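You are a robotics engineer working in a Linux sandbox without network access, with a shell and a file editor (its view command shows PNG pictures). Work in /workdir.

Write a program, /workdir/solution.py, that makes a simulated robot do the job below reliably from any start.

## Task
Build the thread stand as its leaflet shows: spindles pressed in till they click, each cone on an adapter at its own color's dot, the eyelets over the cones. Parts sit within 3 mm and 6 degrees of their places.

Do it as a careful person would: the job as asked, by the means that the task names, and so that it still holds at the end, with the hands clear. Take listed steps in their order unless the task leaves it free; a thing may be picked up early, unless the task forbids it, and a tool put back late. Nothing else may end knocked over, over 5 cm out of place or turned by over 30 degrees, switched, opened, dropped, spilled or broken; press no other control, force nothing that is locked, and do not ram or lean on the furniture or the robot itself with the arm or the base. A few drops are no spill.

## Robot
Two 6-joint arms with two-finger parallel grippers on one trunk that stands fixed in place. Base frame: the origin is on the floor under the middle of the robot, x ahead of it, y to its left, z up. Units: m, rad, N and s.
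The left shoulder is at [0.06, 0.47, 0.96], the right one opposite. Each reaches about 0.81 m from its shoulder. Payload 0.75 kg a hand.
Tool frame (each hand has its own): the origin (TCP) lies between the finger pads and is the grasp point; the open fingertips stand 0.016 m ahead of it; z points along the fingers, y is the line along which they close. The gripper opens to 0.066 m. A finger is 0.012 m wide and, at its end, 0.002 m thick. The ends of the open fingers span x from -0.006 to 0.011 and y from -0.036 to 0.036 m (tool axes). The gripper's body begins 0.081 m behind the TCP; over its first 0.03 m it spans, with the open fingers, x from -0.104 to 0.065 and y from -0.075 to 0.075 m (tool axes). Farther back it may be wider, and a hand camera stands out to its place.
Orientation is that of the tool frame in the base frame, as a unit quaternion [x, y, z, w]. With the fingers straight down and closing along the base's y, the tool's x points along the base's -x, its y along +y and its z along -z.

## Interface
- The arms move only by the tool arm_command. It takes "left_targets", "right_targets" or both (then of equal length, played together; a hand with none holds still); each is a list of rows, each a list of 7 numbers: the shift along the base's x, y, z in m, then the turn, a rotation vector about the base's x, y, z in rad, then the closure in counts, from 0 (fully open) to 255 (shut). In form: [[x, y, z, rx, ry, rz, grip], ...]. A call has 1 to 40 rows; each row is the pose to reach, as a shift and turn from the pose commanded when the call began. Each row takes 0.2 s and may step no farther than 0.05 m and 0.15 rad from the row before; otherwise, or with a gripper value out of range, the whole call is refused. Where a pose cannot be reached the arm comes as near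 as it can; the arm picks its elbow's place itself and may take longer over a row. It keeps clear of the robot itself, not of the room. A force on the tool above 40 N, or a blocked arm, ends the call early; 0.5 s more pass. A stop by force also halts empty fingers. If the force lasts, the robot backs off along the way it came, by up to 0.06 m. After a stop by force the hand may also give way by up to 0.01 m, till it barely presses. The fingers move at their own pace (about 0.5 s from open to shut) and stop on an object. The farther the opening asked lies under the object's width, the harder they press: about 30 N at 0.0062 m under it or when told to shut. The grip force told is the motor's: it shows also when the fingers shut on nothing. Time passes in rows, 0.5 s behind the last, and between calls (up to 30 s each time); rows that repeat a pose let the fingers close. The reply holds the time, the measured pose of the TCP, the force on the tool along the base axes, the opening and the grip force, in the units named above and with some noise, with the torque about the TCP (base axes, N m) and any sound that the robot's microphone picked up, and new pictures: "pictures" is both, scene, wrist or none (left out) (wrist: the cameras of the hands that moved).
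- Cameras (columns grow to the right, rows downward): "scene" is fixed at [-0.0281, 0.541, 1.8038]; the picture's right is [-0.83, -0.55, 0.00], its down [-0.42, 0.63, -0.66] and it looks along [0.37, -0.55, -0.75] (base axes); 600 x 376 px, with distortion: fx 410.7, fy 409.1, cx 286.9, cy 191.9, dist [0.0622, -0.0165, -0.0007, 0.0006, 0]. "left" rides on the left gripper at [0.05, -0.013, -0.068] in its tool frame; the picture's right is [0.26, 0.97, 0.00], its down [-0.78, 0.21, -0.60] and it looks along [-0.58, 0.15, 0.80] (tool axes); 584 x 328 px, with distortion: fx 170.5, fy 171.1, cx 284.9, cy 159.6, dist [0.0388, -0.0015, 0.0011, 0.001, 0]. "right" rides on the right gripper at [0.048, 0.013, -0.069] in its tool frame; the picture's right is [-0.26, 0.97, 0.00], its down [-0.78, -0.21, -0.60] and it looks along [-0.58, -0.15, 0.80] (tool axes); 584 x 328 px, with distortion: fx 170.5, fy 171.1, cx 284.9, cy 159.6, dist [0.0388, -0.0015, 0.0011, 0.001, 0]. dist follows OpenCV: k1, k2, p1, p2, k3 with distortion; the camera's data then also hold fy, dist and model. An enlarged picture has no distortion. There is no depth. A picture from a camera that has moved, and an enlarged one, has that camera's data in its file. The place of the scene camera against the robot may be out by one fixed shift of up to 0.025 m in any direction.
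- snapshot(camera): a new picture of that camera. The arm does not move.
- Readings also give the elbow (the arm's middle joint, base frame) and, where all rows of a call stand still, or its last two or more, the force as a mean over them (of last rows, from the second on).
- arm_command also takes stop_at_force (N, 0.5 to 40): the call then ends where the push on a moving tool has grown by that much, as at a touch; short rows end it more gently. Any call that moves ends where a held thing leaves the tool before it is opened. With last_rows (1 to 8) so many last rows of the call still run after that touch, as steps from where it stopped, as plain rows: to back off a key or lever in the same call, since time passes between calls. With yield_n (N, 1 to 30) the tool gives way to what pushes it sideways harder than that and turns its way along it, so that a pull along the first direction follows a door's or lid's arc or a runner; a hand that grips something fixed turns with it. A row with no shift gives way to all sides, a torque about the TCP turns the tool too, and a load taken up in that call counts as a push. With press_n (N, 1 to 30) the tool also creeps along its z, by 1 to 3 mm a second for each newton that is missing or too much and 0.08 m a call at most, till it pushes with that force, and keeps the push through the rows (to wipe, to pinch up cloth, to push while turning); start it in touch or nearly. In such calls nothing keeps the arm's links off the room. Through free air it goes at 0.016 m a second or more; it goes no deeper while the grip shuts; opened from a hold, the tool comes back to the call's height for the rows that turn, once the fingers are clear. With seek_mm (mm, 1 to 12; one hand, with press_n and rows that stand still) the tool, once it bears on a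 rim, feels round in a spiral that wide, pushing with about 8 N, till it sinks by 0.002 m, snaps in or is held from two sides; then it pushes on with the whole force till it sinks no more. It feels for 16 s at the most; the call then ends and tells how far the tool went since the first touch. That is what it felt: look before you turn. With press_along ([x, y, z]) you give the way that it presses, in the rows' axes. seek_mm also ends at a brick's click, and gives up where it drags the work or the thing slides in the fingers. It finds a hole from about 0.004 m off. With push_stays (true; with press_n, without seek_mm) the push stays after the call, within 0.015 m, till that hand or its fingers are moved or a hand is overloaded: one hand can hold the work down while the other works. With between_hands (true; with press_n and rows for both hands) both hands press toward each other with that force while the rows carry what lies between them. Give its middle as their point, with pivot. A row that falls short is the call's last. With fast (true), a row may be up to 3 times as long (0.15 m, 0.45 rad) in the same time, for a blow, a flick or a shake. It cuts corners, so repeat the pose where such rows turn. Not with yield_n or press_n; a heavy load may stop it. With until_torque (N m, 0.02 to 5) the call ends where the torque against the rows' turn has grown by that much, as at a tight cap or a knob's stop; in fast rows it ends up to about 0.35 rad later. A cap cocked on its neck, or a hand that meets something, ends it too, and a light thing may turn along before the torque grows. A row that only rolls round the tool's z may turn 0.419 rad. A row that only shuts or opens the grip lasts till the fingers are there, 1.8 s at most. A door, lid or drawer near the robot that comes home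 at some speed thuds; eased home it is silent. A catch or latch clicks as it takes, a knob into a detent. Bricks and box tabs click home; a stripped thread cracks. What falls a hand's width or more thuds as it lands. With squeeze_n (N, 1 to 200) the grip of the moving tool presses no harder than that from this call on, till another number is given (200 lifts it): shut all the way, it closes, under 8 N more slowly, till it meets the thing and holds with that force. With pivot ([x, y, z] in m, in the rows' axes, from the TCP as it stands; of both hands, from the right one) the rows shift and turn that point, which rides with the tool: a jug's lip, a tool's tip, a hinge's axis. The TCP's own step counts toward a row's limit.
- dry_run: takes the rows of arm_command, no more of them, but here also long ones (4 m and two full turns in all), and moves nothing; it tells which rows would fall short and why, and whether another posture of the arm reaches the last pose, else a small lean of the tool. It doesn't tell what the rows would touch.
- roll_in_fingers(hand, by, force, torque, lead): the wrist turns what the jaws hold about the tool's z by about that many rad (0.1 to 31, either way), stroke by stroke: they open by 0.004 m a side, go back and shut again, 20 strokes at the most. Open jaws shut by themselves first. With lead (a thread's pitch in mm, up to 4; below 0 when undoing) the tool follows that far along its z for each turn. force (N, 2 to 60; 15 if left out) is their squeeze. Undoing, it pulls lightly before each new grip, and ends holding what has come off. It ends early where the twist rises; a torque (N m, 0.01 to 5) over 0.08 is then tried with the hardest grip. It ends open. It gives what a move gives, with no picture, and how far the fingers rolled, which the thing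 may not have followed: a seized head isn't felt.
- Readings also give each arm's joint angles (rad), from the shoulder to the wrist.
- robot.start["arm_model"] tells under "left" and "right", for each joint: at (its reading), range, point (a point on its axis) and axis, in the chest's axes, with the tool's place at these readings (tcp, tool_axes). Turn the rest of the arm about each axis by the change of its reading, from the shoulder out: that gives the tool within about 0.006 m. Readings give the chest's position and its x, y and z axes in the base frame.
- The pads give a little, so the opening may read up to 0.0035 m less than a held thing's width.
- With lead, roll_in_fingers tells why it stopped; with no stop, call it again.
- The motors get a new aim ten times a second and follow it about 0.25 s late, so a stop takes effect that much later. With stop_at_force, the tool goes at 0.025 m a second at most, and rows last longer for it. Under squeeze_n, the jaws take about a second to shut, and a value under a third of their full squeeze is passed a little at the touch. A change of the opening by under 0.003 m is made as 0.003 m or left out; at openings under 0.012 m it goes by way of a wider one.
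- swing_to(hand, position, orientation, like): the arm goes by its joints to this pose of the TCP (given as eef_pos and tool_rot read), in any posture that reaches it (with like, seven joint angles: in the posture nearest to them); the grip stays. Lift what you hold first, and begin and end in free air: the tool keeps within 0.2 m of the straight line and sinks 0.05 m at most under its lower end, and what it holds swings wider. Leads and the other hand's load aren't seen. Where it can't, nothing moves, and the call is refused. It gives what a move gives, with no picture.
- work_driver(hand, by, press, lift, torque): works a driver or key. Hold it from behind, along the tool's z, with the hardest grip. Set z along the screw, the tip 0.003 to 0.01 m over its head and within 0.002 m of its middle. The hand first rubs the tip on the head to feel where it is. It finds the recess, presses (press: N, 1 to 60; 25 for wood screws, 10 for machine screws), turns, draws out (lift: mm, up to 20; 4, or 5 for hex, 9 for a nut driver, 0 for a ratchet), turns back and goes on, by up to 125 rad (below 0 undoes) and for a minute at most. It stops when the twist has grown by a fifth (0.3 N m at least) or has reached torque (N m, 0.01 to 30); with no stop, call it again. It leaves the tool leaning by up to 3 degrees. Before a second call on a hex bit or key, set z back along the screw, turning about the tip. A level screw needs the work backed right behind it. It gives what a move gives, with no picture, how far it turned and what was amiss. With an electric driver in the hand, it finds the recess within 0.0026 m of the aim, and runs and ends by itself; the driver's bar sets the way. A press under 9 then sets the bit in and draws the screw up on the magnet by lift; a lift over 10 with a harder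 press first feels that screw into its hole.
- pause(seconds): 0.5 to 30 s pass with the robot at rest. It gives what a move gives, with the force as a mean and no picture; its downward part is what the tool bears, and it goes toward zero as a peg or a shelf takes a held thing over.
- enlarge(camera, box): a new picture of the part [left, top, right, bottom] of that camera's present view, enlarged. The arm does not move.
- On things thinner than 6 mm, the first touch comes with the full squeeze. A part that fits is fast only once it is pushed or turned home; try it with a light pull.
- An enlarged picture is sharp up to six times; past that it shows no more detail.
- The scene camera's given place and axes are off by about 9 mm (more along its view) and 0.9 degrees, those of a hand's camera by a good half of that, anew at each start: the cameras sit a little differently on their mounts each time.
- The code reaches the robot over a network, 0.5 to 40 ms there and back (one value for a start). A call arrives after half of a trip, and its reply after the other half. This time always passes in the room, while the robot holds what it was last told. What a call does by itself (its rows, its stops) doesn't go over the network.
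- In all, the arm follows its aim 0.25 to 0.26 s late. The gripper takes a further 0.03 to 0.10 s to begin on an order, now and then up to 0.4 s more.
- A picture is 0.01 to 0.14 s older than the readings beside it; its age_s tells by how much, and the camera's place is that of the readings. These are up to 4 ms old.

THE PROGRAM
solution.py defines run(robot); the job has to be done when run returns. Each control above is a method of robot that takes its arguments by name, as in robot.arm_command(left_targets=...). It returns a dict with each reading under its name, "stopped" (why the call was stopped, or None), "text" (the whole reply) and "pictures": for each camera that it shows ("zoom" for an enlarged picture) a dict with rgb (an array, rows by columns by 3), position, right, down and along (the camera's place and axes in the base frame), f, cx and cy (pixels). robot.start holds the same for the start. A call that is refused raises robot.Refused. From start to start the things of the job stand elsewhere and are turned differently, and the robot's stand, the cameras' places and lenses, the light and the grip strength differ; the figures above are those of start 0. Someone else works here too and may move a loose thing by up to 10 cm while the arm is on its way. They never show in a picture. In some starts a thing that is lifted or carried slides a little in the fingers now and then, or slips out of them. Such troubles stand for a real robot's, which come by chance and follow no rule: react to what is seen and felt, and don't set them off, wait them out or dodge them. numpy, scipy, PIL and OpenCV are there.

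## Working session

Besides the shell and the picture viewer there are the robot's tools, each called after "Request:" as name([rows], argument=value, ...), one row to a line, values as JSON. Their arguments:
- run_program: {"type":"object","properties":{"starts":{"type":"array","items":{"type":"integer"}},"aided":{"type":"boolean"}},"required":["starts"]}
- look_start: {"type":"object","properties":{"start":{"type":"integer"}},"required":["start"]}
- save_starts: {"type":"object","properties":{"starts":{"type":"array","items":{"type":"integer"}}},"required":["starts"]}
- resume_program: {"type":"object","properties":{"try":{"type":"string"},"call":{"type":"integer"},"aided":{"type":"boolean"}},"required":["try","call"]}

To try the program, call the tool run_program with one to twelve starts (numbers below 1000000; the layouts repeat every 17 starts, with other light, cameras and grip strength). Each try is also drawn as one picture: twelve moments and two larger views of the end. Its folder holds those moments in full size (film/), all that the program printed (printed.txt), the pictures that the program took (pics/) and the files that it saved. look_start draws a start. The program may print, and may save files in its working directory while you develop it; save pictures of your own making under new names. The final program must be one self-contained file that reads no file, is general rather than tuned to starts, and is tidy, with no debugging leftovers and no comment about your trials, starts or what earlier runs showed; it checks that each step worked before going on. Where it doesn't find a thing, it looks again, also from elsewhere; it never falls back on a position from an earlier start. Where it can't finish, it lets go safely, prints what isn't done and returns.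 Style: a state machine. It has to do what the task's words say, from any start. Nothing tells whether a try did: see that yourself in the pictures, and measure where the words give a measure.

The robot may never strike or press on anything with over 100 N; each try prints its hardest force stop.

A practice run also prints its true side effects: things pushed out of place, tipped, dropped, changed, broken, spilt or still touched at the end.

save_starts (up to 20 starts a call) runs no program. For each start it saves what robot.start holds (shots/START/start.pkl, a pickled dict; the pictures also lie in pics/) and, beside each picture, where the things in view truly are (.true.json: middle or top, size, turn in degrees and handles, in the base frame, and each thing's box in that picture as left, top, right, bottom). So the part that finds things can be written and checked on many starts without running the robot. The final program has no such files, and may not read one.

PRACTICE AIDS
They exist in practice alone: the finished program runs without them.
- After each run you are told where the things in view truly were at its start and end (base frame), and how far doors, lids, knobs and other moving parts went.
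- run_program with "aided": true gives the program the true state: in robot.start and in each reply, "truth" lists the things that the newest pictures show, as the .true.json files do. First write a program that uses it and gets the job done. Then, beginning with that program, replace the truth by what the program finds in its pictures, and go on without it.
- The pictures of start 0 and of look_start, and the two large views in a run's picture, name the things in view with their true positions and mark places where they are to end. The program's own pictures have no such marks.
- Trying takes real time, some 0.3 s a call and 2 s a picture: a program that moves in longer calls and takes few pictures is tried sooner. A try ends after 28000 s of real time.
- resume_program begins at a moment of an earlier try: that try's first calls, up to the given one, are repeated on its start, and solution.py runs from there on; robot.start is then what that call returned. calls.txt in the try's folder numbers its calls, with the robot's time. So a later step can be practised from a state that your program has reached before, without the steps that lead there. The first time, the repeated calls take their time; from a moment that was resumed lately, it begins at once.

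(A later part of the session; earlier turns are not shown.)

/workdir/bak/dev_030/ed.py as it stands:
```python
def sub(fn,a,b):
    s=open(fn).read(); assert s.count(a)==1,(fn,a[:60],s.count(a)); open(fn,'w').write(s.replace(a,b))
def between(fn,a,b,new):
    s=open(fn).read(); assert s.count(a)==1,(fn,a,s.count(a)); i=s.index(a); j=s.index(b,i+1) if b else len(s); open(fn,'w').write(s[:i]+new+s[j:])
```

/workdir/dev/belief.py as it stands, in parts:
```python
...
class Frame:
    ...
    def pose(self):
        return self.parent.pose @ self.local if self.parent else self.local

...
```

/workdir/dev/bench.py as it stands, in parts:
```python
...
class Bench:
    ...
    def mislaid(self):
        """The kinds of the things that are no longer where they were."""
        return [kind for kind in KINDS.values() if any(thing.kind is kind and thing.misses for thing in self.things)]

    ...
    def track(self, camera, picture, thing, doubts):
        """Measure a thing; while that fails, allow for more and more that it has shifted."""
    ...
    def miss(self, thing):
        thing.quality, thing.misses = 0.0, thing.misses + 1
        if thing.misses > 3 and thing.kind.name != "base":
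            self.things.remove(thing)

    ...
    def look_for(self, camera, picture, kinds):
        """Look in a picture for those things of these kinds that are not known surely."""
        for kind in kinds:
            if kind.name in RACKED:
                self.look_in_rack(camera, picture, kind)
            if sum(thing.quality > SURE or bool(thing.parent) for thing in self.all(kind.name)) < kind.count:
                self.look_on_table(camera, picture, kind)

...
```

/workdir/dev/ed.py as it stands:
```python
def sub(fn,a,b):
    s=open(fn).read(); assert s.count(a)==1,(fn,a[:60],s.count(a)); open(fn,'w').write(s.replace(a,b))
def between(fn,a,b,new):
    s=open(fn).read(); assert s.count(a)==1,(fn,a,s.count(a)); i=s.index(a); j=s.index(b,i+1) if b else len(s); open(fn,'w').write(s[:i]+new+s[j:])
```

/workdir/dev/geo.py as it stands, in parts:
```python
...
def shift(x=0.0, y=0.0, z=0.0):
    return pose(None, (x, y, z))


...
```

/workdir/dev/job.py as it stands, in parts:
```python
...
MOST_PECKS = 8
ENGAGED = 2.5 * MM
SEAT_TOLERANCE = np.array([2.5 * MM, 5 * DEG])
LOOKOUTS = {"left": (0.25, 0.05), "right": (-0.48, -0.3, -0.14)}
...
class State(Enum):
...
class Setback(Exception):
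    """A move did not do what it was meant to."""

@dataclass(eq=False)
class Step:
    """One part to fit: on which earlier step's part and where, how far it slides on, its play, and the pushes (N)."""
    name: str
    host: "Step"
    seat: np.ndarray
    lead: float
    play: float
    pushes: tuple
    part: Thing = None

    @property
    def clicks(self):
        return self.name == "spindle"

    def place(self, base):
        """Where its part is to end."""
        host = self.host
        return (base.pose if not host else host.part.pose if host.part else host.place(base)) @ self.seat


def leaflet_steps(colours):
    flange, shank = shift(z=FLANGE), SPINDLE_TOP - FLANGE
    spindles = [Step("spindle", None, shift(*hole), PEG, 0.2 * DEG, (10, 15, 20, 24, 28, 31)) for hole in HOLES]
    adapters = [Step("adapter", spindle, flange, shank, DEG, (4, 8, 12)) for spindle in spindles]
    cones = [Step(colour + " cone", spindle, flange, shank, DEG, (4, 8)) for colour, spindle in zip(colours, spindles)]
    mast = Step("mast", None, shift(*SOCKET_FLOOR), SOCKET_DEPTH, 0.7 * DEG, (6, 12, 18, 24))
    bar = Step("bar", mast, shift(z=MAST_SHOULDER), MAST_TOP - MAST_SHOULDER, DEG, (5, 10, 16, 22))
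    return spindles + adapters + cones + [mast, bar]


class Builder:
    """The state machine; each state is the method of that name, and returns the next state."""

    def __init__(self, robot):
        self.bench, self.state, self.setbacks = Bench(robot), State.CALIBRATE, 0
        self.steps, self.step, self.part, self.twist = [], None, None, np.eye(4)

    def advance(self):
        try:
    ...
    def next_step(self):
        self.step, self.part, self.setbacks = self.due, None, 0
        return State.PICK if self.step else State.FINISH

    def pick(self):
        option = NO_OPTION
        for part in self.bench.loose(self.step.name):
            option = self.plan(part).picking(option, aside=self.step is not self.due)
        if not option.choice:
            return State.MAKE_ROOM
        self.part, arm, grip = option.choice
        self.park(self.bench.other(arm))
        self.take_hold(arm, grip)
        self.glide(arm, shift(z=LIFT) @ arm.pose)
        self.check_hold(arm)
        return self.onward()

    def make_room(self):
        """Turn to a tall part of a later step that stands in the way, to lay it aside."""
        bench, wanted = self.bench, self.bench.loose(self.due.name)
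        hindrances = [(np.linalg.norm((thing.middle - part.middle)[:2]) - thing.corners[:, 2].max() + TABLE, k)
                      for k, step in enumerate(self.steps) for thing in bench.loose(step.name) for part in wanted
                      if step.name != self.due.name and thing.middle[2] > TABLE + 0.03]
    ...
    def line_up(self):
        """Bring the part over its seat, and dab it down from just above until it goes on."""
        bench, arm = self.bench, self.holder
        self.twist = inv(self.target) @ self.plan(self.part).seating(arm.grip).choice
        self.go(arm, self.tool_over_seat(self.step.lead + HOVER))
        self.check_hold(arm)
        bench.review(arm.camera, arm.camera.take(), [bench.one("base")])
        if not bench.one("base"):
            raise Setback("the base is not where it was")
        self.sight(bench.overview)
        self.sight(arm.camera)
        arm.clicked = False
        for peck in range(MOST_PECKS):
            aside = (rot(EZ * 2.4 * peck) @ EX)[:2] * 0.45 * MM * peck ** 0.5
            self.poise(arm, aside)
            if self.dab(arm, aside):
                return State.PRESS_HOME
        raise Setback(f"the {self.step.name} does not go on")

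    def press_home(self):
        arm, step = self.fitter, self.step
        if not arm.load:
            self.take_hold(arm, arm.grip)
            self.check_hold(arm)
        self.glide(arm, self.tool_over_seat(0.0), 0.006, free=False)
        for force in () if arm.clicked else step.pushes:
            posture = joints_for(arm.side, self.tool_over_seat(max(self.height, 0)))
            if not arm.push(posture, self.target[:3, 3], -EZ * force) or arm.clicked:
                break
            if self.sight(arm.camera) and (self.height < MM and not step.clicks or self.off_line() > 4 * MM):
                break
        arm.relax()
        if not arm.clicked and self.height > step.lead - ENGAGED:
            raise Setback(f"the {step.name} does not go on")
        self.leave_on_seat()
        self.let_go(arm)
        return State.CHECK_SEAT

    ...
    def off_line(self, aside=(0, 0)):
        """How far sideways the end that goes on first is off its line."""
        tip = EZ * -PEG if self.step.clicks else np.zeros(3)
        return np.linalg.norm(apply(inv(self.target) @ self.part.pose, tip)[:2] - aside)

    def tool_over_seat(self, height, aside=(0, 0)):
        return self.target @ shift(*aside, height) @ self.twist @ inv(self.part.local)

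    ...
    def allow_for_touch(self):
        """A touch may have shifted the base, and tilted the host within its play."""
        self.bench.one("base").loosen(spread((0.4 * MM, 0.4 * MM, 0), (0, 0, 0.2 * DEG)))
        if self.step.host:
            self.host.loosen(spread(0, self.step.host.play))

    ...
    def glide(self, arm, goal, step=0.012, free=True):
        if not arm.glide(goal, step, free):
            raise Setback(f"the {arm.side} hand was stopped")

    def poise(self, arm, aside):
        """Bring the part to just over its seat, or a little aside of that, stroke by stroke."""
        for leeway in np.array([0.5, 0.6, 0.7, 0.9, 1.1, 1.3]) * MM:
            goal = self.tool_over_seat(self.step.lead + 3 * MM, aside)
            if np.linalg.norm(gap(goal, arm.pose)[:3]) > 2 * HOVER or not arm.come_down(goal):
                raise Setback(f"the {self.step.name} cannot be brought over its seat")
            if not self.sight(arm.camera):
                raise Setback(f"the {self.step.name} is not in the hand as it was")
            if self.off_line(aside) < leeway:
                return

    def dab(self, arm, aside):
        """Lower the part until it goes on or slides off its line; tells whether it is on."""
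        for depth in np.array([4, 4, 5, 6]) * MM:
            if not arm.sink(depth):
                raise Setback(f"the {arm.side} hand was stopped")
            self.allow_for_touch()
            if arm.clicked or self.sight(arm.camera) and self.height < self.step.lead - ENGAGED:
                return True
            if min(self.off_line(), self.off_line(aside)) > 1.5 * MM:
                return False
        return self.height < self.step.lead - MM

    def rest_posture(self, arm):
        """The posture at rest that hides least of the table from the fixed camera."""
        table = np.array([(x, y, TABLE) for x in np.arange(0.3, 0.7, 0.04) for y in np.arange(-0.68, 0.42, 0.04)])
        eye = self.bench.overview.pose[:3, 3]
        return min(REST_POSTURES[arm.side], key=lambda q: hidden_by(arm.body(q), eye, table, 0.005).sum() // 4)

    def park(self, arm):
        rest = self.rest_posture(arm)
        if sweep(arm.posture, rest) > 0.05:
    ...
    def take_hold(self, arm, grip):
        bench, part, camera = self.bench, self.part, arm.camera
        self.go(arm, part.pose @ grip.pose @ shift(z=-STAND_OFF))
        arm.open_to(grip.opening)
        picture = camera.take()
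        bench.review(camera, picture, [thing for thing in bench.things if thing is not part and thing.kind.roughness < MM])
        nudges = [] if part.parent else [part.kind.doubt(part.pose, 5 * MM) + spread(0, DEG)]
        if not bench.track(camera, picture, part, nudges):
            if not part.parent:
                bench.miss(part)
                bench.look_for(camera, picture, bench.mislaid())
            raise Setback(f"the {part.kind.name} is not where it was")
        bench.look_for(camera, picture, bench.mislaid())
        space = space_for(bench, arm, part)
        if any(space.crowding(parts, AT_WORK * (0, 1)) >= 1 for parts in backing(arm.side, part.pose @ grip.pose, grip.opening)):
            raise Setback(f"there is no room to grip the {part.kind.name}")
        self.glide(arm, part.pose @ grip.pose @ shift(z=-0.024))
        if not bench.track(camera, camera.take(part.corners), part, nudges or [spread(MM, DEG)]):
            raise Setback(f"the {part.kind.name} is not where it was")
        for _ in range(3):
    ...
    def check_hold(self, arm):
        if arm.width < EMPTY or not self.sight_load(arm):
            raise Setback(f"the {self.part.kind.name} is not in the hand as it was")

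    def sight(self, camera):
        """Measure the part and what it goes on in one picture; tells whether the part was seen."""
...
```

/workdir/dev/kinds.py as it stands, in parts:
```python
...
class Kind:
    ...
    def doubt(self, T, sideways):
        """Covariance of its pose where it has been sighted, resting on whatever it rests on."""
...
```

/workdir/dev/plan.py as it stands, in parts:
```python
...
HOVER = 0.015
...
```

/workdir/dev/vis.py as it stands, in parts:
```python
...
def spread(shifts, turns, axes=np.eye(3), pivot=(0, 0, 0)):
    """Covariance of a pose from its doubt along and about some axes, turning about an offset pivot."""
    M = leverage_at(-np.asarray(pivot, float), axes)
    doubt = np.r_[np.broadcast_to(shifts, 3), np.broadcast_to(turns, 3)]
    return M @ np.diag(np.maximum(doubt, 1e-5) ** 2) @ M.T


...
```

```bash
cd /workdir/dev; cat > e2.py <<'EOF'
from ed import *
f='job.py'
sub(f,'ENGAGED = 2.5 * MM\n','')
between(f,'@dataclass(eq=False)\nclass Step','    def place(self, base)','''@dataclass(eq=False)
class Step:
    """One part to fit, and onto which earlier step's part (else the base)."""
    name: str
    host: "Step"
    seat: np.ndarray  # its pose on the host
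    lead: float  # how far it slides on
    funnel: float  # how far off its line it is still guided on
    play: float  # how much it can tilt once it is home
    pushes: tuple  # the forces to try, in turn
    part: Thing = None

    @property
    def clicks(self):
        return self.name == "spindle"

''')
between(f,'def leaflet_steps','class Builder','''def leaflet_steps(colours):
    flange, shank = shift(z=FLANGE), SPINDLE_TOP - FLANGE
    spindles = [Step("spindle", None, shift(*hole), PEG, 1.2 * MM, 0.2 * DEG, (10, 15, 20, 24, 28, 31))
                for hole in HOLES]
    adapters = [Step("adapter", spindle, flange, shank, 2.3 * MM, DEG, (4, 8, 12)) for spindle in spindles]
    cones = [Step(colour + " cone", spindle, flange, shank, 3 * MM, DEG, (4, 8))
             for colour, spindle in zip(colours, spindles)]
    mast = Step("mast", None, shift(*SOCKET_FLOOR), SOCKET_DEPTH, 1.9 * MM, 0.7 * DEG, (6, 12, 18, 24))
    bar = Step("bar", mast, shift(z=MAST_SHOULDER), MAST_TOP - MAST_SHOULDER, 1.5 * MM, DEG, (5, 10, 16, 22))
    return spindles + adapters + cones + [mast, bar]


''')
sub(f,'''        self.step, self.part, self.setbacks = self.due, None, 0
        return''','''        self.step, self.part, self.setbacks = self.due, None, 0
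        for arm in self.bench.arms:
            arm.clicked = False
        return''')
sub(f,"* 0.45 * MM * peck ** 0.5","* 0.35 * self.step.funnel * peck ** 0.5")
between(f,'''            self.check_hold(arm)
        self.glide(arm, self.tool_over_seat(0.0)''','        for force in','''            self.check_hold(arm)
            if not self.is_on:
                self.glide(arm, shift(z=HOVER) @ arm.pose)
                return State.LINE_UP
        for _ in range(6):
            if arm.clicked or self.height < MM or not self.sink(arm, min(self.height, HOVER)):
                break
''')
sub(f,"if not arm.clicked and self.height > step.lead - ENGAGED:","if not (arm.clicked or self.is_on):")
sub(f,'''    @property
    def is_home(self):''','''    @property
    def is_on(self):
        """Whether the part has slid on too far to be merely standing on the rim."""
        return self.step.lead - self.height > min(self.step.lead / 4.5, 6 * MM) and self.off_line() < 4 * MM

    @property
    def is_home(self):''')
sub(f,"for leeway in np.array([0.5, 0.6, 0.7, 0.9, 1.1, 1.3]) * MM:","for leeway in np.array([0.4, 0.5, 0.55, 0.65, 0.8, 1.0]) * self.step.funnel:")
between(f,'    def dab(self','    def rest_posture','''    def dab(self, arm, aside):
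        """Lower the part until it goes on, or is held up and slides off its line; tells whether it is on."""
        step = self.step
        for depth in np.array([5, 6, 6, 6]) * MM:
            went_down = self.sink(arm, depth)
            self.allow_for_touch()
            if arm.clicked or self.sight(arm.camera) and self.is_on:
                return True
            if not went_down and min(self.off_line(), self.off_line(aside)) > step.funnel + 0.3 * MM:
                return False
        return step.clicks and self.height < step.lead - MM

    def sink(self, arm, depth):
        """Aim the hand that much lower; tells whether it went, or was held up."""
        level = arm.pose[2, 3]
        if not arm.sink(depth):
            raise Setback(f"the {arm.side} hand was stopped")
        return level - arm.pose[2, 3] > 0.45 * depth

''')
between(f,'        nudges = [] if part.parent','            raise Setback(f"the {part.kind.name} is not where it was")','''        nudges = ([] if self.holder else [spread(2 * MM, 8 * DEG)] if part.parent
                  else [part.kind.doubt(part.pose, 5 * MM) + spread(0, DEG)])
        if not bench.track(camera, picture, part, nudges):
            if not self.holder:
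                bench.miss(part)
                bench.look_for(camera, picture, bench.mislaid())
''')
EOF
python e2.py; python -c "import job"; sed -n '/def press_home/,/def check_seat/p' job.py; cat pp.sh paper.py
```

```text
    def press_home(self):
        arm, step = self.fitter, self.step
        if not arm.load:
            self.take_hold(arm, arm.grip)
            self.check_hold(arm)
            if not self.is_on:
                self.glide(arm, shift(z=HOVER) @ arm.pose)
                return State.LINE_UP
        for _ in range(6):
            if arm.clicked or self.height < MM or not self.sink(arm, min(self.height, HOVER)):
                break
        for force in () if arm.clicked else step.pushes:
            posture = joints_for(arm.side, self.tool_over_seat(max(self.height, 0)))
            if not arm.push(posture, self.target[:3, 3], -EZ * force) or arm.clicked:
                break
            if self.sight(arm.camera) and (self.height < MM and not step.clicks or self.off_line() > 4 * MM):
                break
        arm.relax()
        if not (arm.clicked or self.is_on):
            raise Setback(f"the {step.name} does not go on")
        self.leave_on_seat()
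        self.let_go(arm)
        return State.CHECK_SEAT

    def check_seat(self):
timeout 570 python paper.py "$@" > ../v/paper.txt; grep -v "^\(yellow\|green\|blue\|adapter\|red\)[^!L]*$" ../v/paper.txt | sed 's/ q\[[^]]*\]//; s/\(pick [0-9.]*\( [0-9]*s\)\? \)*\(pick [0-9.]*\( [0-9]*s\)\?\)/\3/' | cut -c1-260
"""dry run of the real state machine on recorded surveys with perfect moves and no pictures"""
from harness import *
import harness
OUT=[]
def follow(s,postures,free=True): s.joints=postures[-1]-s.offset; return True
def open_to(s,w):
    s.closure=SHUT if w==0 else 0; s.width=s.want if w==0 else w
def push(s,q,p,f): s.clicked=True; return True
Arm.follow=follow; Arm.open_to=open_to; Arm.push=push; Arm.relax=lambda s:True
Arm.come_down=lambda s,T:s.glide(T); Arm.sink=lambda s,d:s.glide(shift(z=-d)@s.pose)
Camera.take=lambda s,points=None:None
for n in ('review','track','measure','look_for','study','panorama'): setattr(Bench,n,lambda *a,**k:True)
Builder.sight=lambda s,c:setattr(s.part,'quality',1) or True; Builder.height_doubt=0
H0=Builder.take_hold
def take_hold(s,arm,g):
    arm.want=g.width; OUT.append(f'{arm.side[0].upper()}:{desc(g)}'); return H0(s,arm,g)
Builder.take_hold=take_hold
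def timed(cls,name,tag):
    f=getattr(cls,name)
    def g(*a,**k):
        t=time.process_time(); r=f(*a,**k); t=time.process_time()-t
        if tag=='route':
            if r is None: OUT.append('ROUTE-FAIL')
            if t>2: OUT.append(f'route {t:.0f}s')
        elif tag!='pick' or t>2 or r is not a[1]: OUT.append(f'{tag} {r.cost:.1f}'+(f'{r.choice[:2,3]} yaw{yaw_of(r.choice)/DEG:.0f}' if tag=='LAY' and r.choice is not None else f'{r.choice[0][:3,3]-(a[0].bench.front,0,TABLE)}' if tag=='pass' and r.choice else '')+(f' {t:.0f}s' if t>2 else ''))
        return r
    setattr(cls,name,g)
timed(Plan,'laying','LAY'); timed(Plan,'picking','pick'); timed(Plan,'passing','pass'); timed(job,'route','route')
L0=Builder.line_up
def line_up(s):
    r=L0(s); a=s.holder; OUT.append(f'seat {s.plan(s.part).seating(a.grip).cost:.1f} q{np.round(a.posture,1)}'.replace('  ',' ')); return r
Builder.line_up=line_up
def paper(L,only=None):
    Plan.pass_costs.clear()
    B=load(f'../data/sv{L}.pkl'); B.state=State.NEXT_STEP; B.steps=leaflet_steps([s.name.split()[0] for s in B.steps[8:12]]); lines=[f'== L{L}']; t0=time.process_time()
    while B.state is not State.END:
        try:
            if len(OUT)>22: raise Setback('LOOP')
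            B.state=getattr(B,B.state.name.lower())()
        except Setback as e:
            OUT.append(f'!!! {B.state.name} {e}'); save(B,f'../data/fail{L}_{B.steps.index(B.step)}.pkl')
            part=B.part or next(iter(B.bench.loose(B.step.name)),None) or Thing(B.bench.belief,KINDS[B.step.name],np.eye(4),spread(0,0))
            for a in B.bench.arms: a.load=None; a.joints=B.rest_posture(a)-a.offset
            part.put(B.step.seat,spread(0,0),B.host); B.step.part=part; B.state=State.NEXT_STEP
        if B.state is State.NEXT_STEP and OUT: lines.append(f'{B.step.name[:7]:7} '+' '.join(OUT)); OUT.clear()
    print('\n'.join(lines)+f'\ncpu {time.process_time()-t0:.0f}',flush=True)
if __name__=='__main__':
    from multiprocessing import Pool
    with Pool(2) as P: P.map(paper,[int(a) for a in sys.argv[1:]] or range(17),1)
```

```bash
cd /workdir/dev; sh pp.sh 3 12; cat ../solution.py
```

```text
== L12
spindle pick 2.8 R:h41 w11/25 l60 c1.3 seat 1.3
spindle pick 6.2 3s L:h18 w11/25 l-60 c1.2 pass 2.2[0.11 0.11 0.11] R:h50 w11/25 l30 c1.4 seat 0.2
spindle pick 6.4 L:h2 w4/18 l90 c2.3 pass 2.1[ 0.06 -0.11  0.1 ] 13s R:h40 w11/25 l30 c1.0 seat 0.2
spindle pick 6.5 L:h2 w4/18 l90 c2.3 pass 2.2[0.1  0.12 0.14] 13s R:h40 w11/25 l30 c1.0 seat 0.2
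mast    pick 2.7 R:h99 w24/38 l60 c1.6 seat 1.0
bar     pick 5.1 R:h18 w32/42 l45 c4.1 seat 0.5
cpu 47
== L3
spindle pick 3.9 R:h51 w11/25 l75 c1.6 seat 1.7
spindle pick 5.4 5s L:h16 w11/25 l-75 c0.7 pass 2.5[0.17 0.04 0.12] R:h50 w11/25 l30 c1.4 seat 0.2
spindle pick 6.3 L:h2 w4/18 l90 c2.6 pass 1.7[ 0.16 -0.02  0.16] 23s R:h31 w11/25 l15 c0.5 seat 0.1
spindle pick 11.2 3s L:h2 w4/14 l90 c4.6 pass 1.0[ 0.1  -0.12  0.1 ] 5s R:h23 w11/25 l0 c0.4 seat 0.0
mast    pick 2.1 R:h99 w24/38 l-45 c1.1 seat 0.7
bar     pick 3.9 R:h19 w32/42 l30 c3.4 seat 0.2
cpu 61
import sys; sys.path.insert(0,'/workdir/dev')
import harness
def run(robot):
    harness.run(robot)
```

Request:
run_program(starts=[187,189,190,195,197,198,199,200,203], aided=true)

```text
start 187: the program ran to its end; ended at 748 s after 538 calls; force stops 0; side effects: none; picture: runs/032_start187/film.png
truly, at the start (base frame, m): thread stand base middle [0.54, -0.229, 0.928], turned -80.0 degrees; cone adapter middle [0.544, -0.033, 0.922], turned -39.0 degrees; cone adapter middle [0.424, -0.166, 0.922], turned 99.0 degrees; yellow thread cone middle [0.495, -0.42, 0.95], turned -93.0 degrees; cone adapter middle [0.429, -0.25, 0.922], turned 44.0 degrees; green thread cone middle [0.424, -0.451, 0.95], turned 1.0 degrees; cone adapter middle [0.395, -0.323, 0.922], turned -99.0 degrees; blue thread cone middle [0.491, -0.503, 0.95], turned -83.0 degrees; flat mast middle [0.414, -0.01, 0.994], turned -104.0 degrees; thread guide bar middle [0.594, -0.57, 0.917], turned -92.0 degrees; cone spindle middle [0.481, 0.269, 0.922], turned 104.0 degrees; cone spindle middle [0.511, 0.154, 0.922], turned -130.0 degrees; cone spindle middle [0.441, 0.099, 0.963], turned -104.0 degrees;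 cone spindle middle [0.427, 0.042, 0.963], turned -104.0 degrees; red thread drawer middle [0.767, 0.543, 1.086], slid to 0.0 (shut 0.0, open 0.135); yellow thread drawer middle [0.767, 0.543, 1.013], slid to 0.0 (shut 0.0, open 0.135)
truly, at the end (base frame, m): thread stand base middle [0.54, -0.229, 0.928], turned -80.0 degrees; cone adapter middle [0.543, -0.329, 0.944], turned -73.0 degrees; red thread cone middle [0.508, -0.134, 0.972], turned -129.0 degrees; yellow thread cone middle [0.52, -0.199, 0.972], turned -68.0 degrees; green thread cone middle [0.532, -0.265, 0.972], turned 26.0 degrees; blue thread cone middle [0.543, -0.328, 0.972], turned -73.0 degrees; flat mast middle [0.572, -0.224, 0.994], turned -80.0 degrees; thread guide bar middle [0.549, -0.228, 1.062], turned -80.0 degrees; cone spindle middle [0.532, -0.264, 0.954], turned -2.0 degrees; cone spindle middle [0.543, -0.329, 0.954], turned 96.0 degrees; cone spindle middle [0.52, -0.199, 0.954], turned -139.0 degrees; cone spindle middle [0.509, -0.134, 0.954], turned -109.0 degrees
truly, parts that move: red thread drawer slides from 0 (shut) to 135 (open) mm: 0 at the start, 0 to 0 on the way, 0 at the end; yellow thread drawer slides from 0 (shut) to 135 (open) mm: 0 at the start, 0 to 0 on the way, 0 at the end; glue drawer slides from 0 (shut) to 320 (open) mm: 0 at the start, 0 to 0 on the way, 0 at the end; spares drawer slides from 0 (shut) to 320 (open) mm: 0 at the start, 0 to 0 on the way, 0 at the end
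#437 pick: the blue cone is not where it was
done 14 calls 538 wall 907 cpu 112 rss 234

start 189: the program ran to its end; ended at 444 s after 277 calls; force stops 0; side effects: threads spindle3 is still touched; picture: runs/032_start189/film.png
truly, at the start (base frame, m): thread stand base middle [0.54, -0.176, 0.928], turned -99.0 degrees; cone adapter middle [0.402, -0.078, 0.922], turned 47.0 degrees; red thread cone middle [0.412, -0.542, 0.95], turned -87.0 degrees; cone adapter middle [0.415, -0.136, 0.922], turned -108.0 degrees; yellow thread cone middle [0.505, -0.363, 0.95], turned -65.0 degrees; cone adapter middle [0.431, -0.212, 0.922], turned 117.0 degrees; green thread cone middle [0.428, -0.418, 0.95], turned 83.0 degrees; cone adapter middle [0.42, -0.282, 0.922], turned -129.0 degrees; blue thread cone middle [0.503, -0.485, 0.95], turned 153.0 degrees; flat mast middle [0.425, 0.019, 0.994], turned -92.0 degrees; thread guide bar middle [0.596, -0.438, 0.917], turned -91.0 degrees; cone spindle middle [0.493, 0.186, 0.922], turned -44.0 degrees; cone spindle middle [0.43, 0.189, 0.963], turned -92.0 degrees; cone spindle middle [0.477, 0.142, 0.934], turned -27.0 degrees; cone spindle middle [0.508, 0.096, 0.922], turned -18.0 degrees; spindle rack middle [0.428, 0.137, 0.923], turned -92.0 degrees
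truly, at the end (base frame, m): thread stand base middle [0.54, -0.176, 0.928], turned -99.0 degrees; cone adapter middle [0.402, -0.078, 0.922], turned 47.0 degrees; red thread cone middle [0.412, -0.542, 0.95], turned -87.0 degrees; cone adapter middle [0.415, -0.136, 0.922], turned -108.0 degrees; yellow thread cone middle [0.505, -0.363, 0.95], turned -65.0 degrees; cone adapter middle [0.431, -0.212, 0.922], turned 117.0 degrees; green thread cone middle [0.428, -0.418, 0.95], turned 83.0 degrees; cone adapter middle [0.42, -0.282, 0.922], turned -129.0 degrees; blue thread cone middle [0.503, -0.485, 0.95], turned 153.0 degrees; flat mast middle [0.425, 0.019, 0.994], turned -92.0 degrees; thread guide bar middle [0.596, -0.438, 0.917], turned -91.0 degrees; cone spindle middle [0.532, -0.141, 0.954], turned 22.0 degrees; cone spindle middle [0.542, -0.076, 0.954], turned -131.0 degrees; cone spindle middle [0.522, -0.206, 0.954], turned 25.0 degrees; cone spindle middle [0.476, 0.372, 0.966], turned -17.0 degrees; spindle rack middle [0.428, 0.137, 0.923], turned -92.0 degrees
#177 pick: the spindle is not in the hand as it was
#189 set_down: the spindle is not in the hand as it was
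#199 set_down: the spindle is not in the hand as it was
#211 set_down: the spindle is not in the hand as it was
#221 set_down: the spindle is not in the hand as it was
#233 set_down: the spindle is not in the hand as it was
#243 set_down: the spindle is not in the hand as it was
#255 set_down: the spindle is not in the hand as it was
#265 set_down: the spindle is not in the hand as it was
#268 set_down: the spindle is not in the hand as it was
#271 set_down: the spindle is not in the hand as it was
#274 set_down: the spindle is not in the hand as it was
#277 set_down: the spindle is not in the hand as it was
done 3 calls 277 wall 662 cpu 171 rss 251

start 190: the program ran to its end; ended at 879 s after 594 calls; force stops 0; side effects: none; picture: runs/032_start190/film.png
truly, at the start (base frame, m): thread stand base middle [0.477, -0.184, 0.928], turned -91.0 degrees; cone adapter middle [0.34, -0.17, 0.922], turned 45.0 degrees; red thread cone middle [0.383, -0.574, 0.95], turned 101.0 degrees; cone adapter middle [0.353, -0.032, 0.922], turned -10.0 degrees; yellow thread cone middle [0.436, -0.39, 0.95], turned -93.0 degrees; cone adapter middle [0.377, -0.327, 0.922], turned -7.0 degrees; green thread cone middle [0.333, -0.468, 0.95], turned -147.0 degrees; cone adapter middle [0.328, -0.337, 0.922], turned -67.0 degrees; blue thread cone middle [0.455, -0.5, 0.95], turned -174.0 degrees; flat mast middle [0.387, 0.03, 0.994], turned -91.0 degrees; thread guide bar middle [0.536, -0.445, 0.917], turned -90.0 degrees; cone spindle middle [0.428, 0.29, 0.922], turned 37.0 degrees; cone spindle middle [0.39, 0.199, 0.963], turned -91.0 degrees; cone spindle middle [0.435, 0.154, 0.935], turned 4.0 degrees; cone spindle middle [0.43, 0.013,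 0.922], turned 71.0 degrees; spindle rack middle [0.389, 0.148, 0.923], turned -91.0 degrees
truly, at the end (base frame, m): thread stand base middle [0.477, -0.184, 0.928], turned -91.0 degrees; red thread cone middle [0.464, -0.085, 0.972], turned -124.0 degrees; yellow thread cone middle [0.462, -0.151, 0.972], turned -63.0 degrees; green thread cone middle [0.461, -0.217, 0.972], turned -118.0 degrees; blue thread cone middle [0.461, -0.282, 0.972], turned -144.0 degrees; flat mast middle [0.511, -0.185, 0.994], turned -92.0 degrees; thread guide bar middle [0.489, -0.184, 1.063], turned -93.0 degrees; cone spindle middle [0.461, -0.283, 0.954], turned -95.0 degrees
truly, parts that move: glue drawer slides from 0 (shut) to 320 (open) mm: 0 at the start, 0 to 0 on the way, 0 at the end; spares drawer slides from 0 (shut) to 320 (open) mm: 0 at the start, 0 to 0 on the way, 0 at the end
#187 make_room: no spindle is within sight and reach
done 14 calls 594 wall 1108 cpu 139 rss 289

start 195: the program ran to its end; ended at 1192 s after 858 calls; force stops 0; side effects: none; picture: runs/032_start195/film.png
truly, at the start (base frame, m): thread stand base middle [0.5, -0.253, 0.928], turned -83.0 degrees; cone adapter middle [0.4, -0.233, 0.922], turned 83.0 degrees; red thread cone middle [0.347, -0.526, 0.95], turned -100.0 degrees; cone adapter middle [0.335, -0.141, 0.922], turned -86.0 degrees; yellow thread cone middle [0.442, -0.456, 0.95], turned -84.0 degrees; cone adapter middle [0.349, -0.304, 0.922], turned 19.0 degrees; green thread cone middle [0.368, -0.428, 0.95], turned -71.0 degrees; cone adapter middle [0.337, -0.351, 0.922], turned 18.0 degrees; blue thread cone middle [0.438, -0.525, 0.95], turned 1.0 degrees; flat mast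 middle [0.375, -0.028, 0.994], turned -90.0 degrees; thread guide bar middle [0.542, -0.578, 0.917], turned 90.0 degrees; cone spindle middle [0.47, 0.199, 0.922], turned -63.0 degrees; cone spindle middle [0.33, 0.115, 0.935], turned 168.0 degrees; cone spindle middle [0.409, 0.095, 0.937], turned 8.0 degrees; cone spindle middle [0.432, -0.078, 0.922], turned -131.0 degrees; red thread drawer middle [0.716, 0.543, 1.086], slid to 0.0 (shut 0.0, open 0.135)
truly, at the end (base frame, m): thread stand base middle [0.5, -0.253, 0.928], turned -83.0 degrees; cone adapter middle [0.482, -0.221, 0.944], turned 104.0 degrees; red thread cone middle [0.475, -0.155, 0.972], turned -48.0 degrees; yellow thread cone middle [0.483, -0.221, 0.972], turned -46.0 degrees; green thread cone middle [0.491, -0.286, 0.972], turned -64.0 degrees; blue thread cone middle [0.498, -0.352, 0.972], turned 38.0 degrees; flat mast middle [0.534, -0.249, 0.994], turned -83.0 degrees; thread guide bar middle [0.513, -0.252, 1.063], turned -83.0 degrees; cone spindle middle [0.482, -0.222, 0.954], turned 133.0 degrees; cone spindle middle [0.475, -0.156, 0.954], turned 114.0 degrees; cone spindle middle [0.49, -0.287, 0.954], turned 25.0 degrees; cone spindle middle [0.498, -0.353, 0.954], turned -146.0 degrees
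truly, parts that move: red thread drawer slides from 0 (shut) to 135 (open) mm: 0 at the start, 0 to 0 on the way, 0 at the end; spares drawer slides from 0 (shut) to 320 (open) mm: 0 at the start, 0 to 0 on the way, 0 at the end; glue drawer slides from 0 (shut) to 320 (open) mm: 0 at the start, 0 to 0 on the way, 0 at the end; bulb drawer slides from 0 (shut) to 320 (open) mm: 0 at the start, 0 to 0 on the way, 0 at the end
#622 line_up: the mast does not go on
#731 line_up: the mast does not go on
#756 pick: the right hand was stopped
done 14 calls 858 wall 1831 cpu 163 rss 271

start 197: the program ran to its end; ended at 782 s after 554 calls; force stops 0; side effects: none; picture: runs/032_start197/film.png
truly, at the start (base frame, m): thread stand base middle [0.466, -0.262, 0.928], turned -96.0 degrees; cone adapter middle [0.344, -0.11, 0.922], turned 2.0 degrees; red thread cone middle [0.376, -0.652, 0.95], turned -70.0 degrees; cone adapter middle [0.343, -0.177, 0.922], turned -89.0 degrees; yellow thread cone middle [0.437, -0.462, 0.95], turned -89.0 degrees; cone adapter middle [0.343, -0.288, 0.922], turned -62.0 degrees; green thread cone middle [0.362, -0.488, 0.95], turned -161.0 degrees; cone adapter middle [0.348, -0.386, 0.922], turned 165.0 degrees; blue thread cone middle [0.415, -0.559, 0.95], turned -99.0 degrees; flat mast middle [0.363, -0.031, 0.994], turned -98.0 degrees; thread guide bar middle [0.511, -0.52, 0.917], turned -89.0 degrees; cone spindle middle [0.455, 0.233, 0.922], turned -57.0 degrees; cone spindle middle [0.35, 0.184, 0.922], turned -169.0 degrees; cone spindle middle [0.38, 0.079, 0.963], turned -98.0 degrees; cone spindle middle [0.371, 0.022, 0.963], turned -98.0 degrees; red thread drawer middle [0.716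, 0.493, 1.086], slid to 0.0 (shut 0.0, open 0.135)
truly, at the end (base frame, m): thread stand base middle [0.466, -0.262, 0.928], turned -96.0 degrees; red thread cone middle [0.462, -0.162, 0.972], turned -1.0 degrees; yellow thread cone middle [0.455, -0.228, 0.972], turned -66.0 degrees; green thread cone middle [0.448, -0.294, 0.972], turned -134.0 degrees; blue thread cone middle [0.443, -0.359, 0.972], turned -60.0 degrees; flat mast middle [0.5, -0.266, 0.994], turned -96.0 degrees; thread guide bar middle [0.478, -0.264, 1.063], turned -96.0 degrees; cone spindle middle [0.449, -0.293, 0.954], turned 63.0 degrees; cone spindle middle [0.442, -0.359, 0.954], turned -159.0 degrees; cone spindle middle [0.456, -0.228, 0.954], turned -81.0 degrees
truly, parts that move: red thread drawer slides from 0 (shut) to 135 (open) mm: 0 at the start, 0 to 0 on the way, 0 at the end; spares drawer slides from 0 (shut) to 320 (open) mm: 0 at the start, 0 to 0 on the way, 0 at the end; glue drawer slides from 0 (shut) to 320 (open) mm: 0 at the start, 0 to 0 on the way, 0 at the end; bulb drawer slides from 0 (shut) to 320 (open) mm: 0 at the start, 0 to 0 on the way, 0 at the end
#418 pick: the green cone is not in the hand as it was
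#453 pick: the blue cone is not where it was
done 14 calls 554 wall 964 cpu 119 rss 303

start 198: the program ran to its end; ended at 880 s after 583 calls; force stops 0; side effects: none; picture: runs/032_start198/film.png
truly, at the start (base frame, m): thread stand base middle [0.526, -0.162, 0.928], turned -95.0 degrees; cone adapter middle [0.408, -0.062, 0.922], turned 94.0 degrees; red thread cone middle [0.417, -0.527, 0.95], turned -1.0 degrees; cone adapter middle [0.412, -0.216, 0.922], turned -121.0 degrees; yellow thread cone middle [0.496, -0.355, 0.95], turned -61.0 degrees; cone adapter middle [0.37, -0.272, 0.922], turned 39.0 degrees; green thread cone middle [0.4, -0.416, 0.95], turned -87.0 degrees; cone adapter middle [0.424, -0.298, 0.922], turned -22.0 degrees; blue thread cone middle [0.469, -0.439, 0.95], turned -180.0 degrees; flat mast middle [0.429, 0.066, 0.994], turned -106.0 degrees; thread guide bar middle [0.593, -0.458, 0.917], turned -90.0 degrees; cone spindle middle [0.465, 0.36, 0.922], turned 128.0 degrees; cone spindle middle [0.513, 0.203, 0.922], turned -46.0 degrees; cone spindle middle [0.522, 0.141, 0.922], turned 48.0 degrees; cone spindle middle [0.394, 0.164, 0.922], turned 157.0 degrees; spindle rack middle [0.462, 0.179, 0.923], turned -106.0 degrees
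truly, at the end (base frame, m): thread stand base middle [0.526, -0.162, 0.928], turned -95.0 degrees; red thread cone middle [0.52, -0.063, 0.972], turned 55.0 degrees; yellow thread cone middle [0.514, -0.128, 0.972], turned -35.0 degrees; green thread cone middle [0.509, -0.193, 0.972], turned -77.0 degrees; blue thread cone middle [0.504, -0.259, 0.972], turned -154.0 degrees; flat mast middle [0.56, -0.165, 0.994], turned -95.0 degrees; thread guide bar middle [0.538, -0.164, 1.063], turned -94.0 degrees; cone spindle middle [0.504, -0.26, 0.954], turned 157.0 degrees; cone spindle middle [0.52, -0.062, 0.954], turned 18.0 degrees
truly, parts that move: spares drawer slides from 0 (shut) to 320 (open) mm: 0 at the start, 0 to 0 on the way, 0 at the end; glue drawer slides from 0 (shut) to 320 (open) mm: 0 at the start, 0 to 0 on the way, 0 at the end
done 14 calls 583 wall 1101 cpu 134 rss 292

start 199: the program ran to its end; ended at 991 s after 699 calls; force stops 0; side effects: none; picture: runs/032_start199/film.png
truly, at the start (base frame, m): thread stand base middle [0.577, -0.201, 0.928], turned -92.0 degrees; cone adapter middle [0.483, -0.081, 0.922], turned 165.0 degrees; red thread cone middle [0.492, -0.603, 0.95], turned -95.0 degrees; cone adapter middle [0.469, -0.189, 0.922], turned -106.0 degrees; yellow thread cone middle [0.535, -0.429, 0.95], turned -108.0 degrees; cone adapter middle [0.467, -0.274, 0.922], turned -81.0 degrees; green thread cone middle [0.452, -0.442, 0.95], turned -13.0 degrees; cone adapter middle [0.463, -0.359, 0.922], turned -150.0 degrees; blue thread cone middle [0.56, -0.539, 0.95], turned -87.0 degrees; flat mast middle [0.485, 0.02, 0.994], turned -87.0 degrees; thread guide bar middle [0.634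, -0.508, 0.917], turned -89.0 degrees; cone spindle middle [0.51, 0.279, 0.922], turned 83.0 degrees; cone spindle middle [0.436, 0.209, 0.922], turned -5.0 degrees; cone spindle middle [0.524, 0.155, 0.934], turned 6.0 degrees; cone spindle middle [0.483, 0.074, 0.963], turned -87.0 degrees; spindle rack middle [0.479, 0.138, 0.923], turned -87.0 degrees
truly, at the end (base frame, m): thread stand base middle [0.577, -0.201, 0.928], turned -92.0 degrees; cone adapter middle [0.566, -0.101, 0.944], turned 159.0 degrees; red thread cone middle [0.566, -0.1, 0.972], turned -20.0 degrees; yellow thread cone middle [0.564, -0.167, 0.972], turned -64.0 degrees; green thread cone middle [0.562, -0.233, 0.972], turned 16.0 degrees; blue thread cone middle [0.56, -0.298, 0.972], turned -73.0 degrees; flat mast middle [0.61, -0.202, 0.994], turned -92.0 degrees; thread guide bar middle [0.587, -0.201, 1.063], turned -92.0 degrees; cone spindle middle [0.561, -0.299, 0.954], turned -22.0 degrees
truly, parts that move: glue drawer slides from 0 (shut) to 320 (open) mm: 0 at the start, 0 to 0 on the way, 0 at the end; spares drawer slides from 0 (shut) to 320 (open) mm: 0 at the start, 0 to 0 on the way, 0 at the end
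done 14 calls 699 wall 1370 cpu 133 rss 233

start 200: the program ran to its end; ended at 1044 s after 726 calls; force stops 0; side effects: none; picture: runs/032_start200/film.png
truly, at the start (base frame, m): thread stand base middle [0.501, -0.235, 0.928], turned -97.0 degrees; cone adapter middle [0.392, -0.123, 0.922], turned 44.0 degrees; red thread cone middle [0.486, -0.619, 0.95], turned 110.0 degrees; cone adapter middle [0.387, -0.2, 0.922], turned -70.0 degrees; yellow thread cone middle [0.503, -0.439, 0.95], turned 103.0 degrees; cone adapter middle [0.4, -0.259, 0.922], turned -99.0 degrees; green thread cone middle [0.418, -0.421, 0.95], turned -150.0 degrees; cone adapter middle [0.389, -0.345, 0.922], turned 43.0 degrees; blue thread cone middle [0.428, -0.547, 0.95], turned -90.0 degrees; flat mast middle [0.396, -0.045, 0.994], turned -89.0 degrees; thread guide bar middle [0.596, -0.52, 0.917], turned -90.0 degrees; cone spindle middle [0.529, 0.196, 0.922], turned 59.0 degrees; cone spindle middle [0.393, 0.125, 0.963], turned -89.0 degrees; cone spindle middle [0.431, 0.043, 0.922], turned -138.0 degrees; cone spindle middle [0.437, -0.015, 0.935], turned 3.0 degrees
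truly, at the end (base frame, m): thread stand base middle [0.501, -0.235, 0.928], turned -97.0 degrees; cone adapter middle [0.475, -0.331, 0.944], turned 82.0 degrees; red thread cone middle [0.498, -0.133, 0.972], turned -123.0 degrees; yellow thread cone middle [0.49, -0.2, 0.972], turned 142.0 degrees; green thread cone middle [0.482, -0.266, 0.972], turned -127.0 degrees; blue thread cone middle [0.475, -0.331, 0.972], turned -52.0 degrees; flat mast middle [0.535, -0.238, 0.994], turned -97.0 degrees; thread guide bar middle [0.513, -0.236, 1.063], turned -97.0 degrees; cone spindle middle [0.499, -0.135, 0.954], turned -67.0 degrees; cone spindle middle [0.475, -0.331, 0.954], turned 123.0 degrees
truly, parts that move: glue drawer slides from 0 (shut) to 320 (open) mm: 0 at the start, 0 to 0 on the way, 0 at the end; spares drawer slides from 0 (shut) to 320 (open) mm: 0 at the start, 0 to 0 on the way, 0 at the end
#167 check_seat: the spindle is not home
#197 check_seat: the spindle is not home
#248 check_seat: the spindle is not home
#299 check_seat: the spindle is not home
done 14 calls 726 wall 1297 cpu 180 rss 273

start 203: the program ran to its end; ended at 750 s after 538 calls; force stops 0; side effects: none; picture: runs/032_start203/film.png
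truly, at the start (base frame, m): thread stand base middle [0.512, -0.216, 0.928], turned -87.0 degrees; cone adapter middle [0.36, -0.062, 0.922], turned -110.0 degrees; red thread cone middle [0.357, -0.533, 0.95], turned 26.0 degrees; cone adapter middle [0.42, -0.224, 0.922], turned -107.0 degrees; yellow thread cone middle [0.444, -0.402, 0.95], turned -109.0 degrees; cone adapter middle [0.336, -0.155, 0.922], turned -41.0 degrees; green thread cone middle [0.365, -0.448, 0.95], turned -97.0 degrees; cone adapter middle [0.355, -0.288, 0.922], turned 52.0 degrees; blue thread cone middle [0.461, -0.5, 0.95], turned -5.0 degrees; flat mast middle [0.417, 0.023, 0.994], turned -85.0 degrees; thread guide bar middle [0.542, -0.519, 0.917], turned -92.0 degrees; cone spindle middle [0.357, 0.224, 0.922], turned -143.0 degrees; cone spindle middle [0.401, 0.192, 0.963], turned -85.0 degrees; cone spindle middle [0.407, 0.135, 0.963], turned -85.0 degrees; cone spindle middle [0.339, -0.015, 0.922], turned 71.0 degrees; red thread drawer middle [0.717, 0.543, 1.086], slid to 0.0 (shut 0.0, open 0.135)
truly, at the end (base frame, m): thread stand base middle [0.512, -0.216, 0.928], turned -87.0 degrees; cone adapter middle [0.503, -0.315, 0.944], turned 134.0 degrees; red thread cone middle [0.491, -0.118, 0.972], turned 45.0 degrees; yellow thread cone middle [0.496, -0.183, 0.972], turned -90.0 degrees; cone adapter middle [0.495, -0.184, 0.944], turned -66.0 degrees; green thread cone middle [0.5, -0.249, 0.972], turned -64.0 degrees; blue thread cone middle [0.503, -0.315, 0.972], turned 13.0 degrees; flat mast middle [0.546, -0.214, 0.994], turned -87.0 degrees; thread guide bar middle [0.524, -0.215, 1.063], turned -87.0 degrees; cone spindle middle [0.504, -0.315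, 0.954], turned 127.0 degrees
truly, parts that move: red thread drawer slides from 0 (shut) to 135 (open) mm: 0 at the start, 0 to 0 on the way, 0 at the end; glue drawer slides from 0 (shut) to 320 (open) mm: 0 at the start, 0 to 0 on the way, 0 at the end; spares drawer slides from 0 (shut) to 320 (open) mm: 0 at the start, 0 to 0 on the way, 0 at the end
done 14 calls 538 wall 903 cpu 104 rss 284
```

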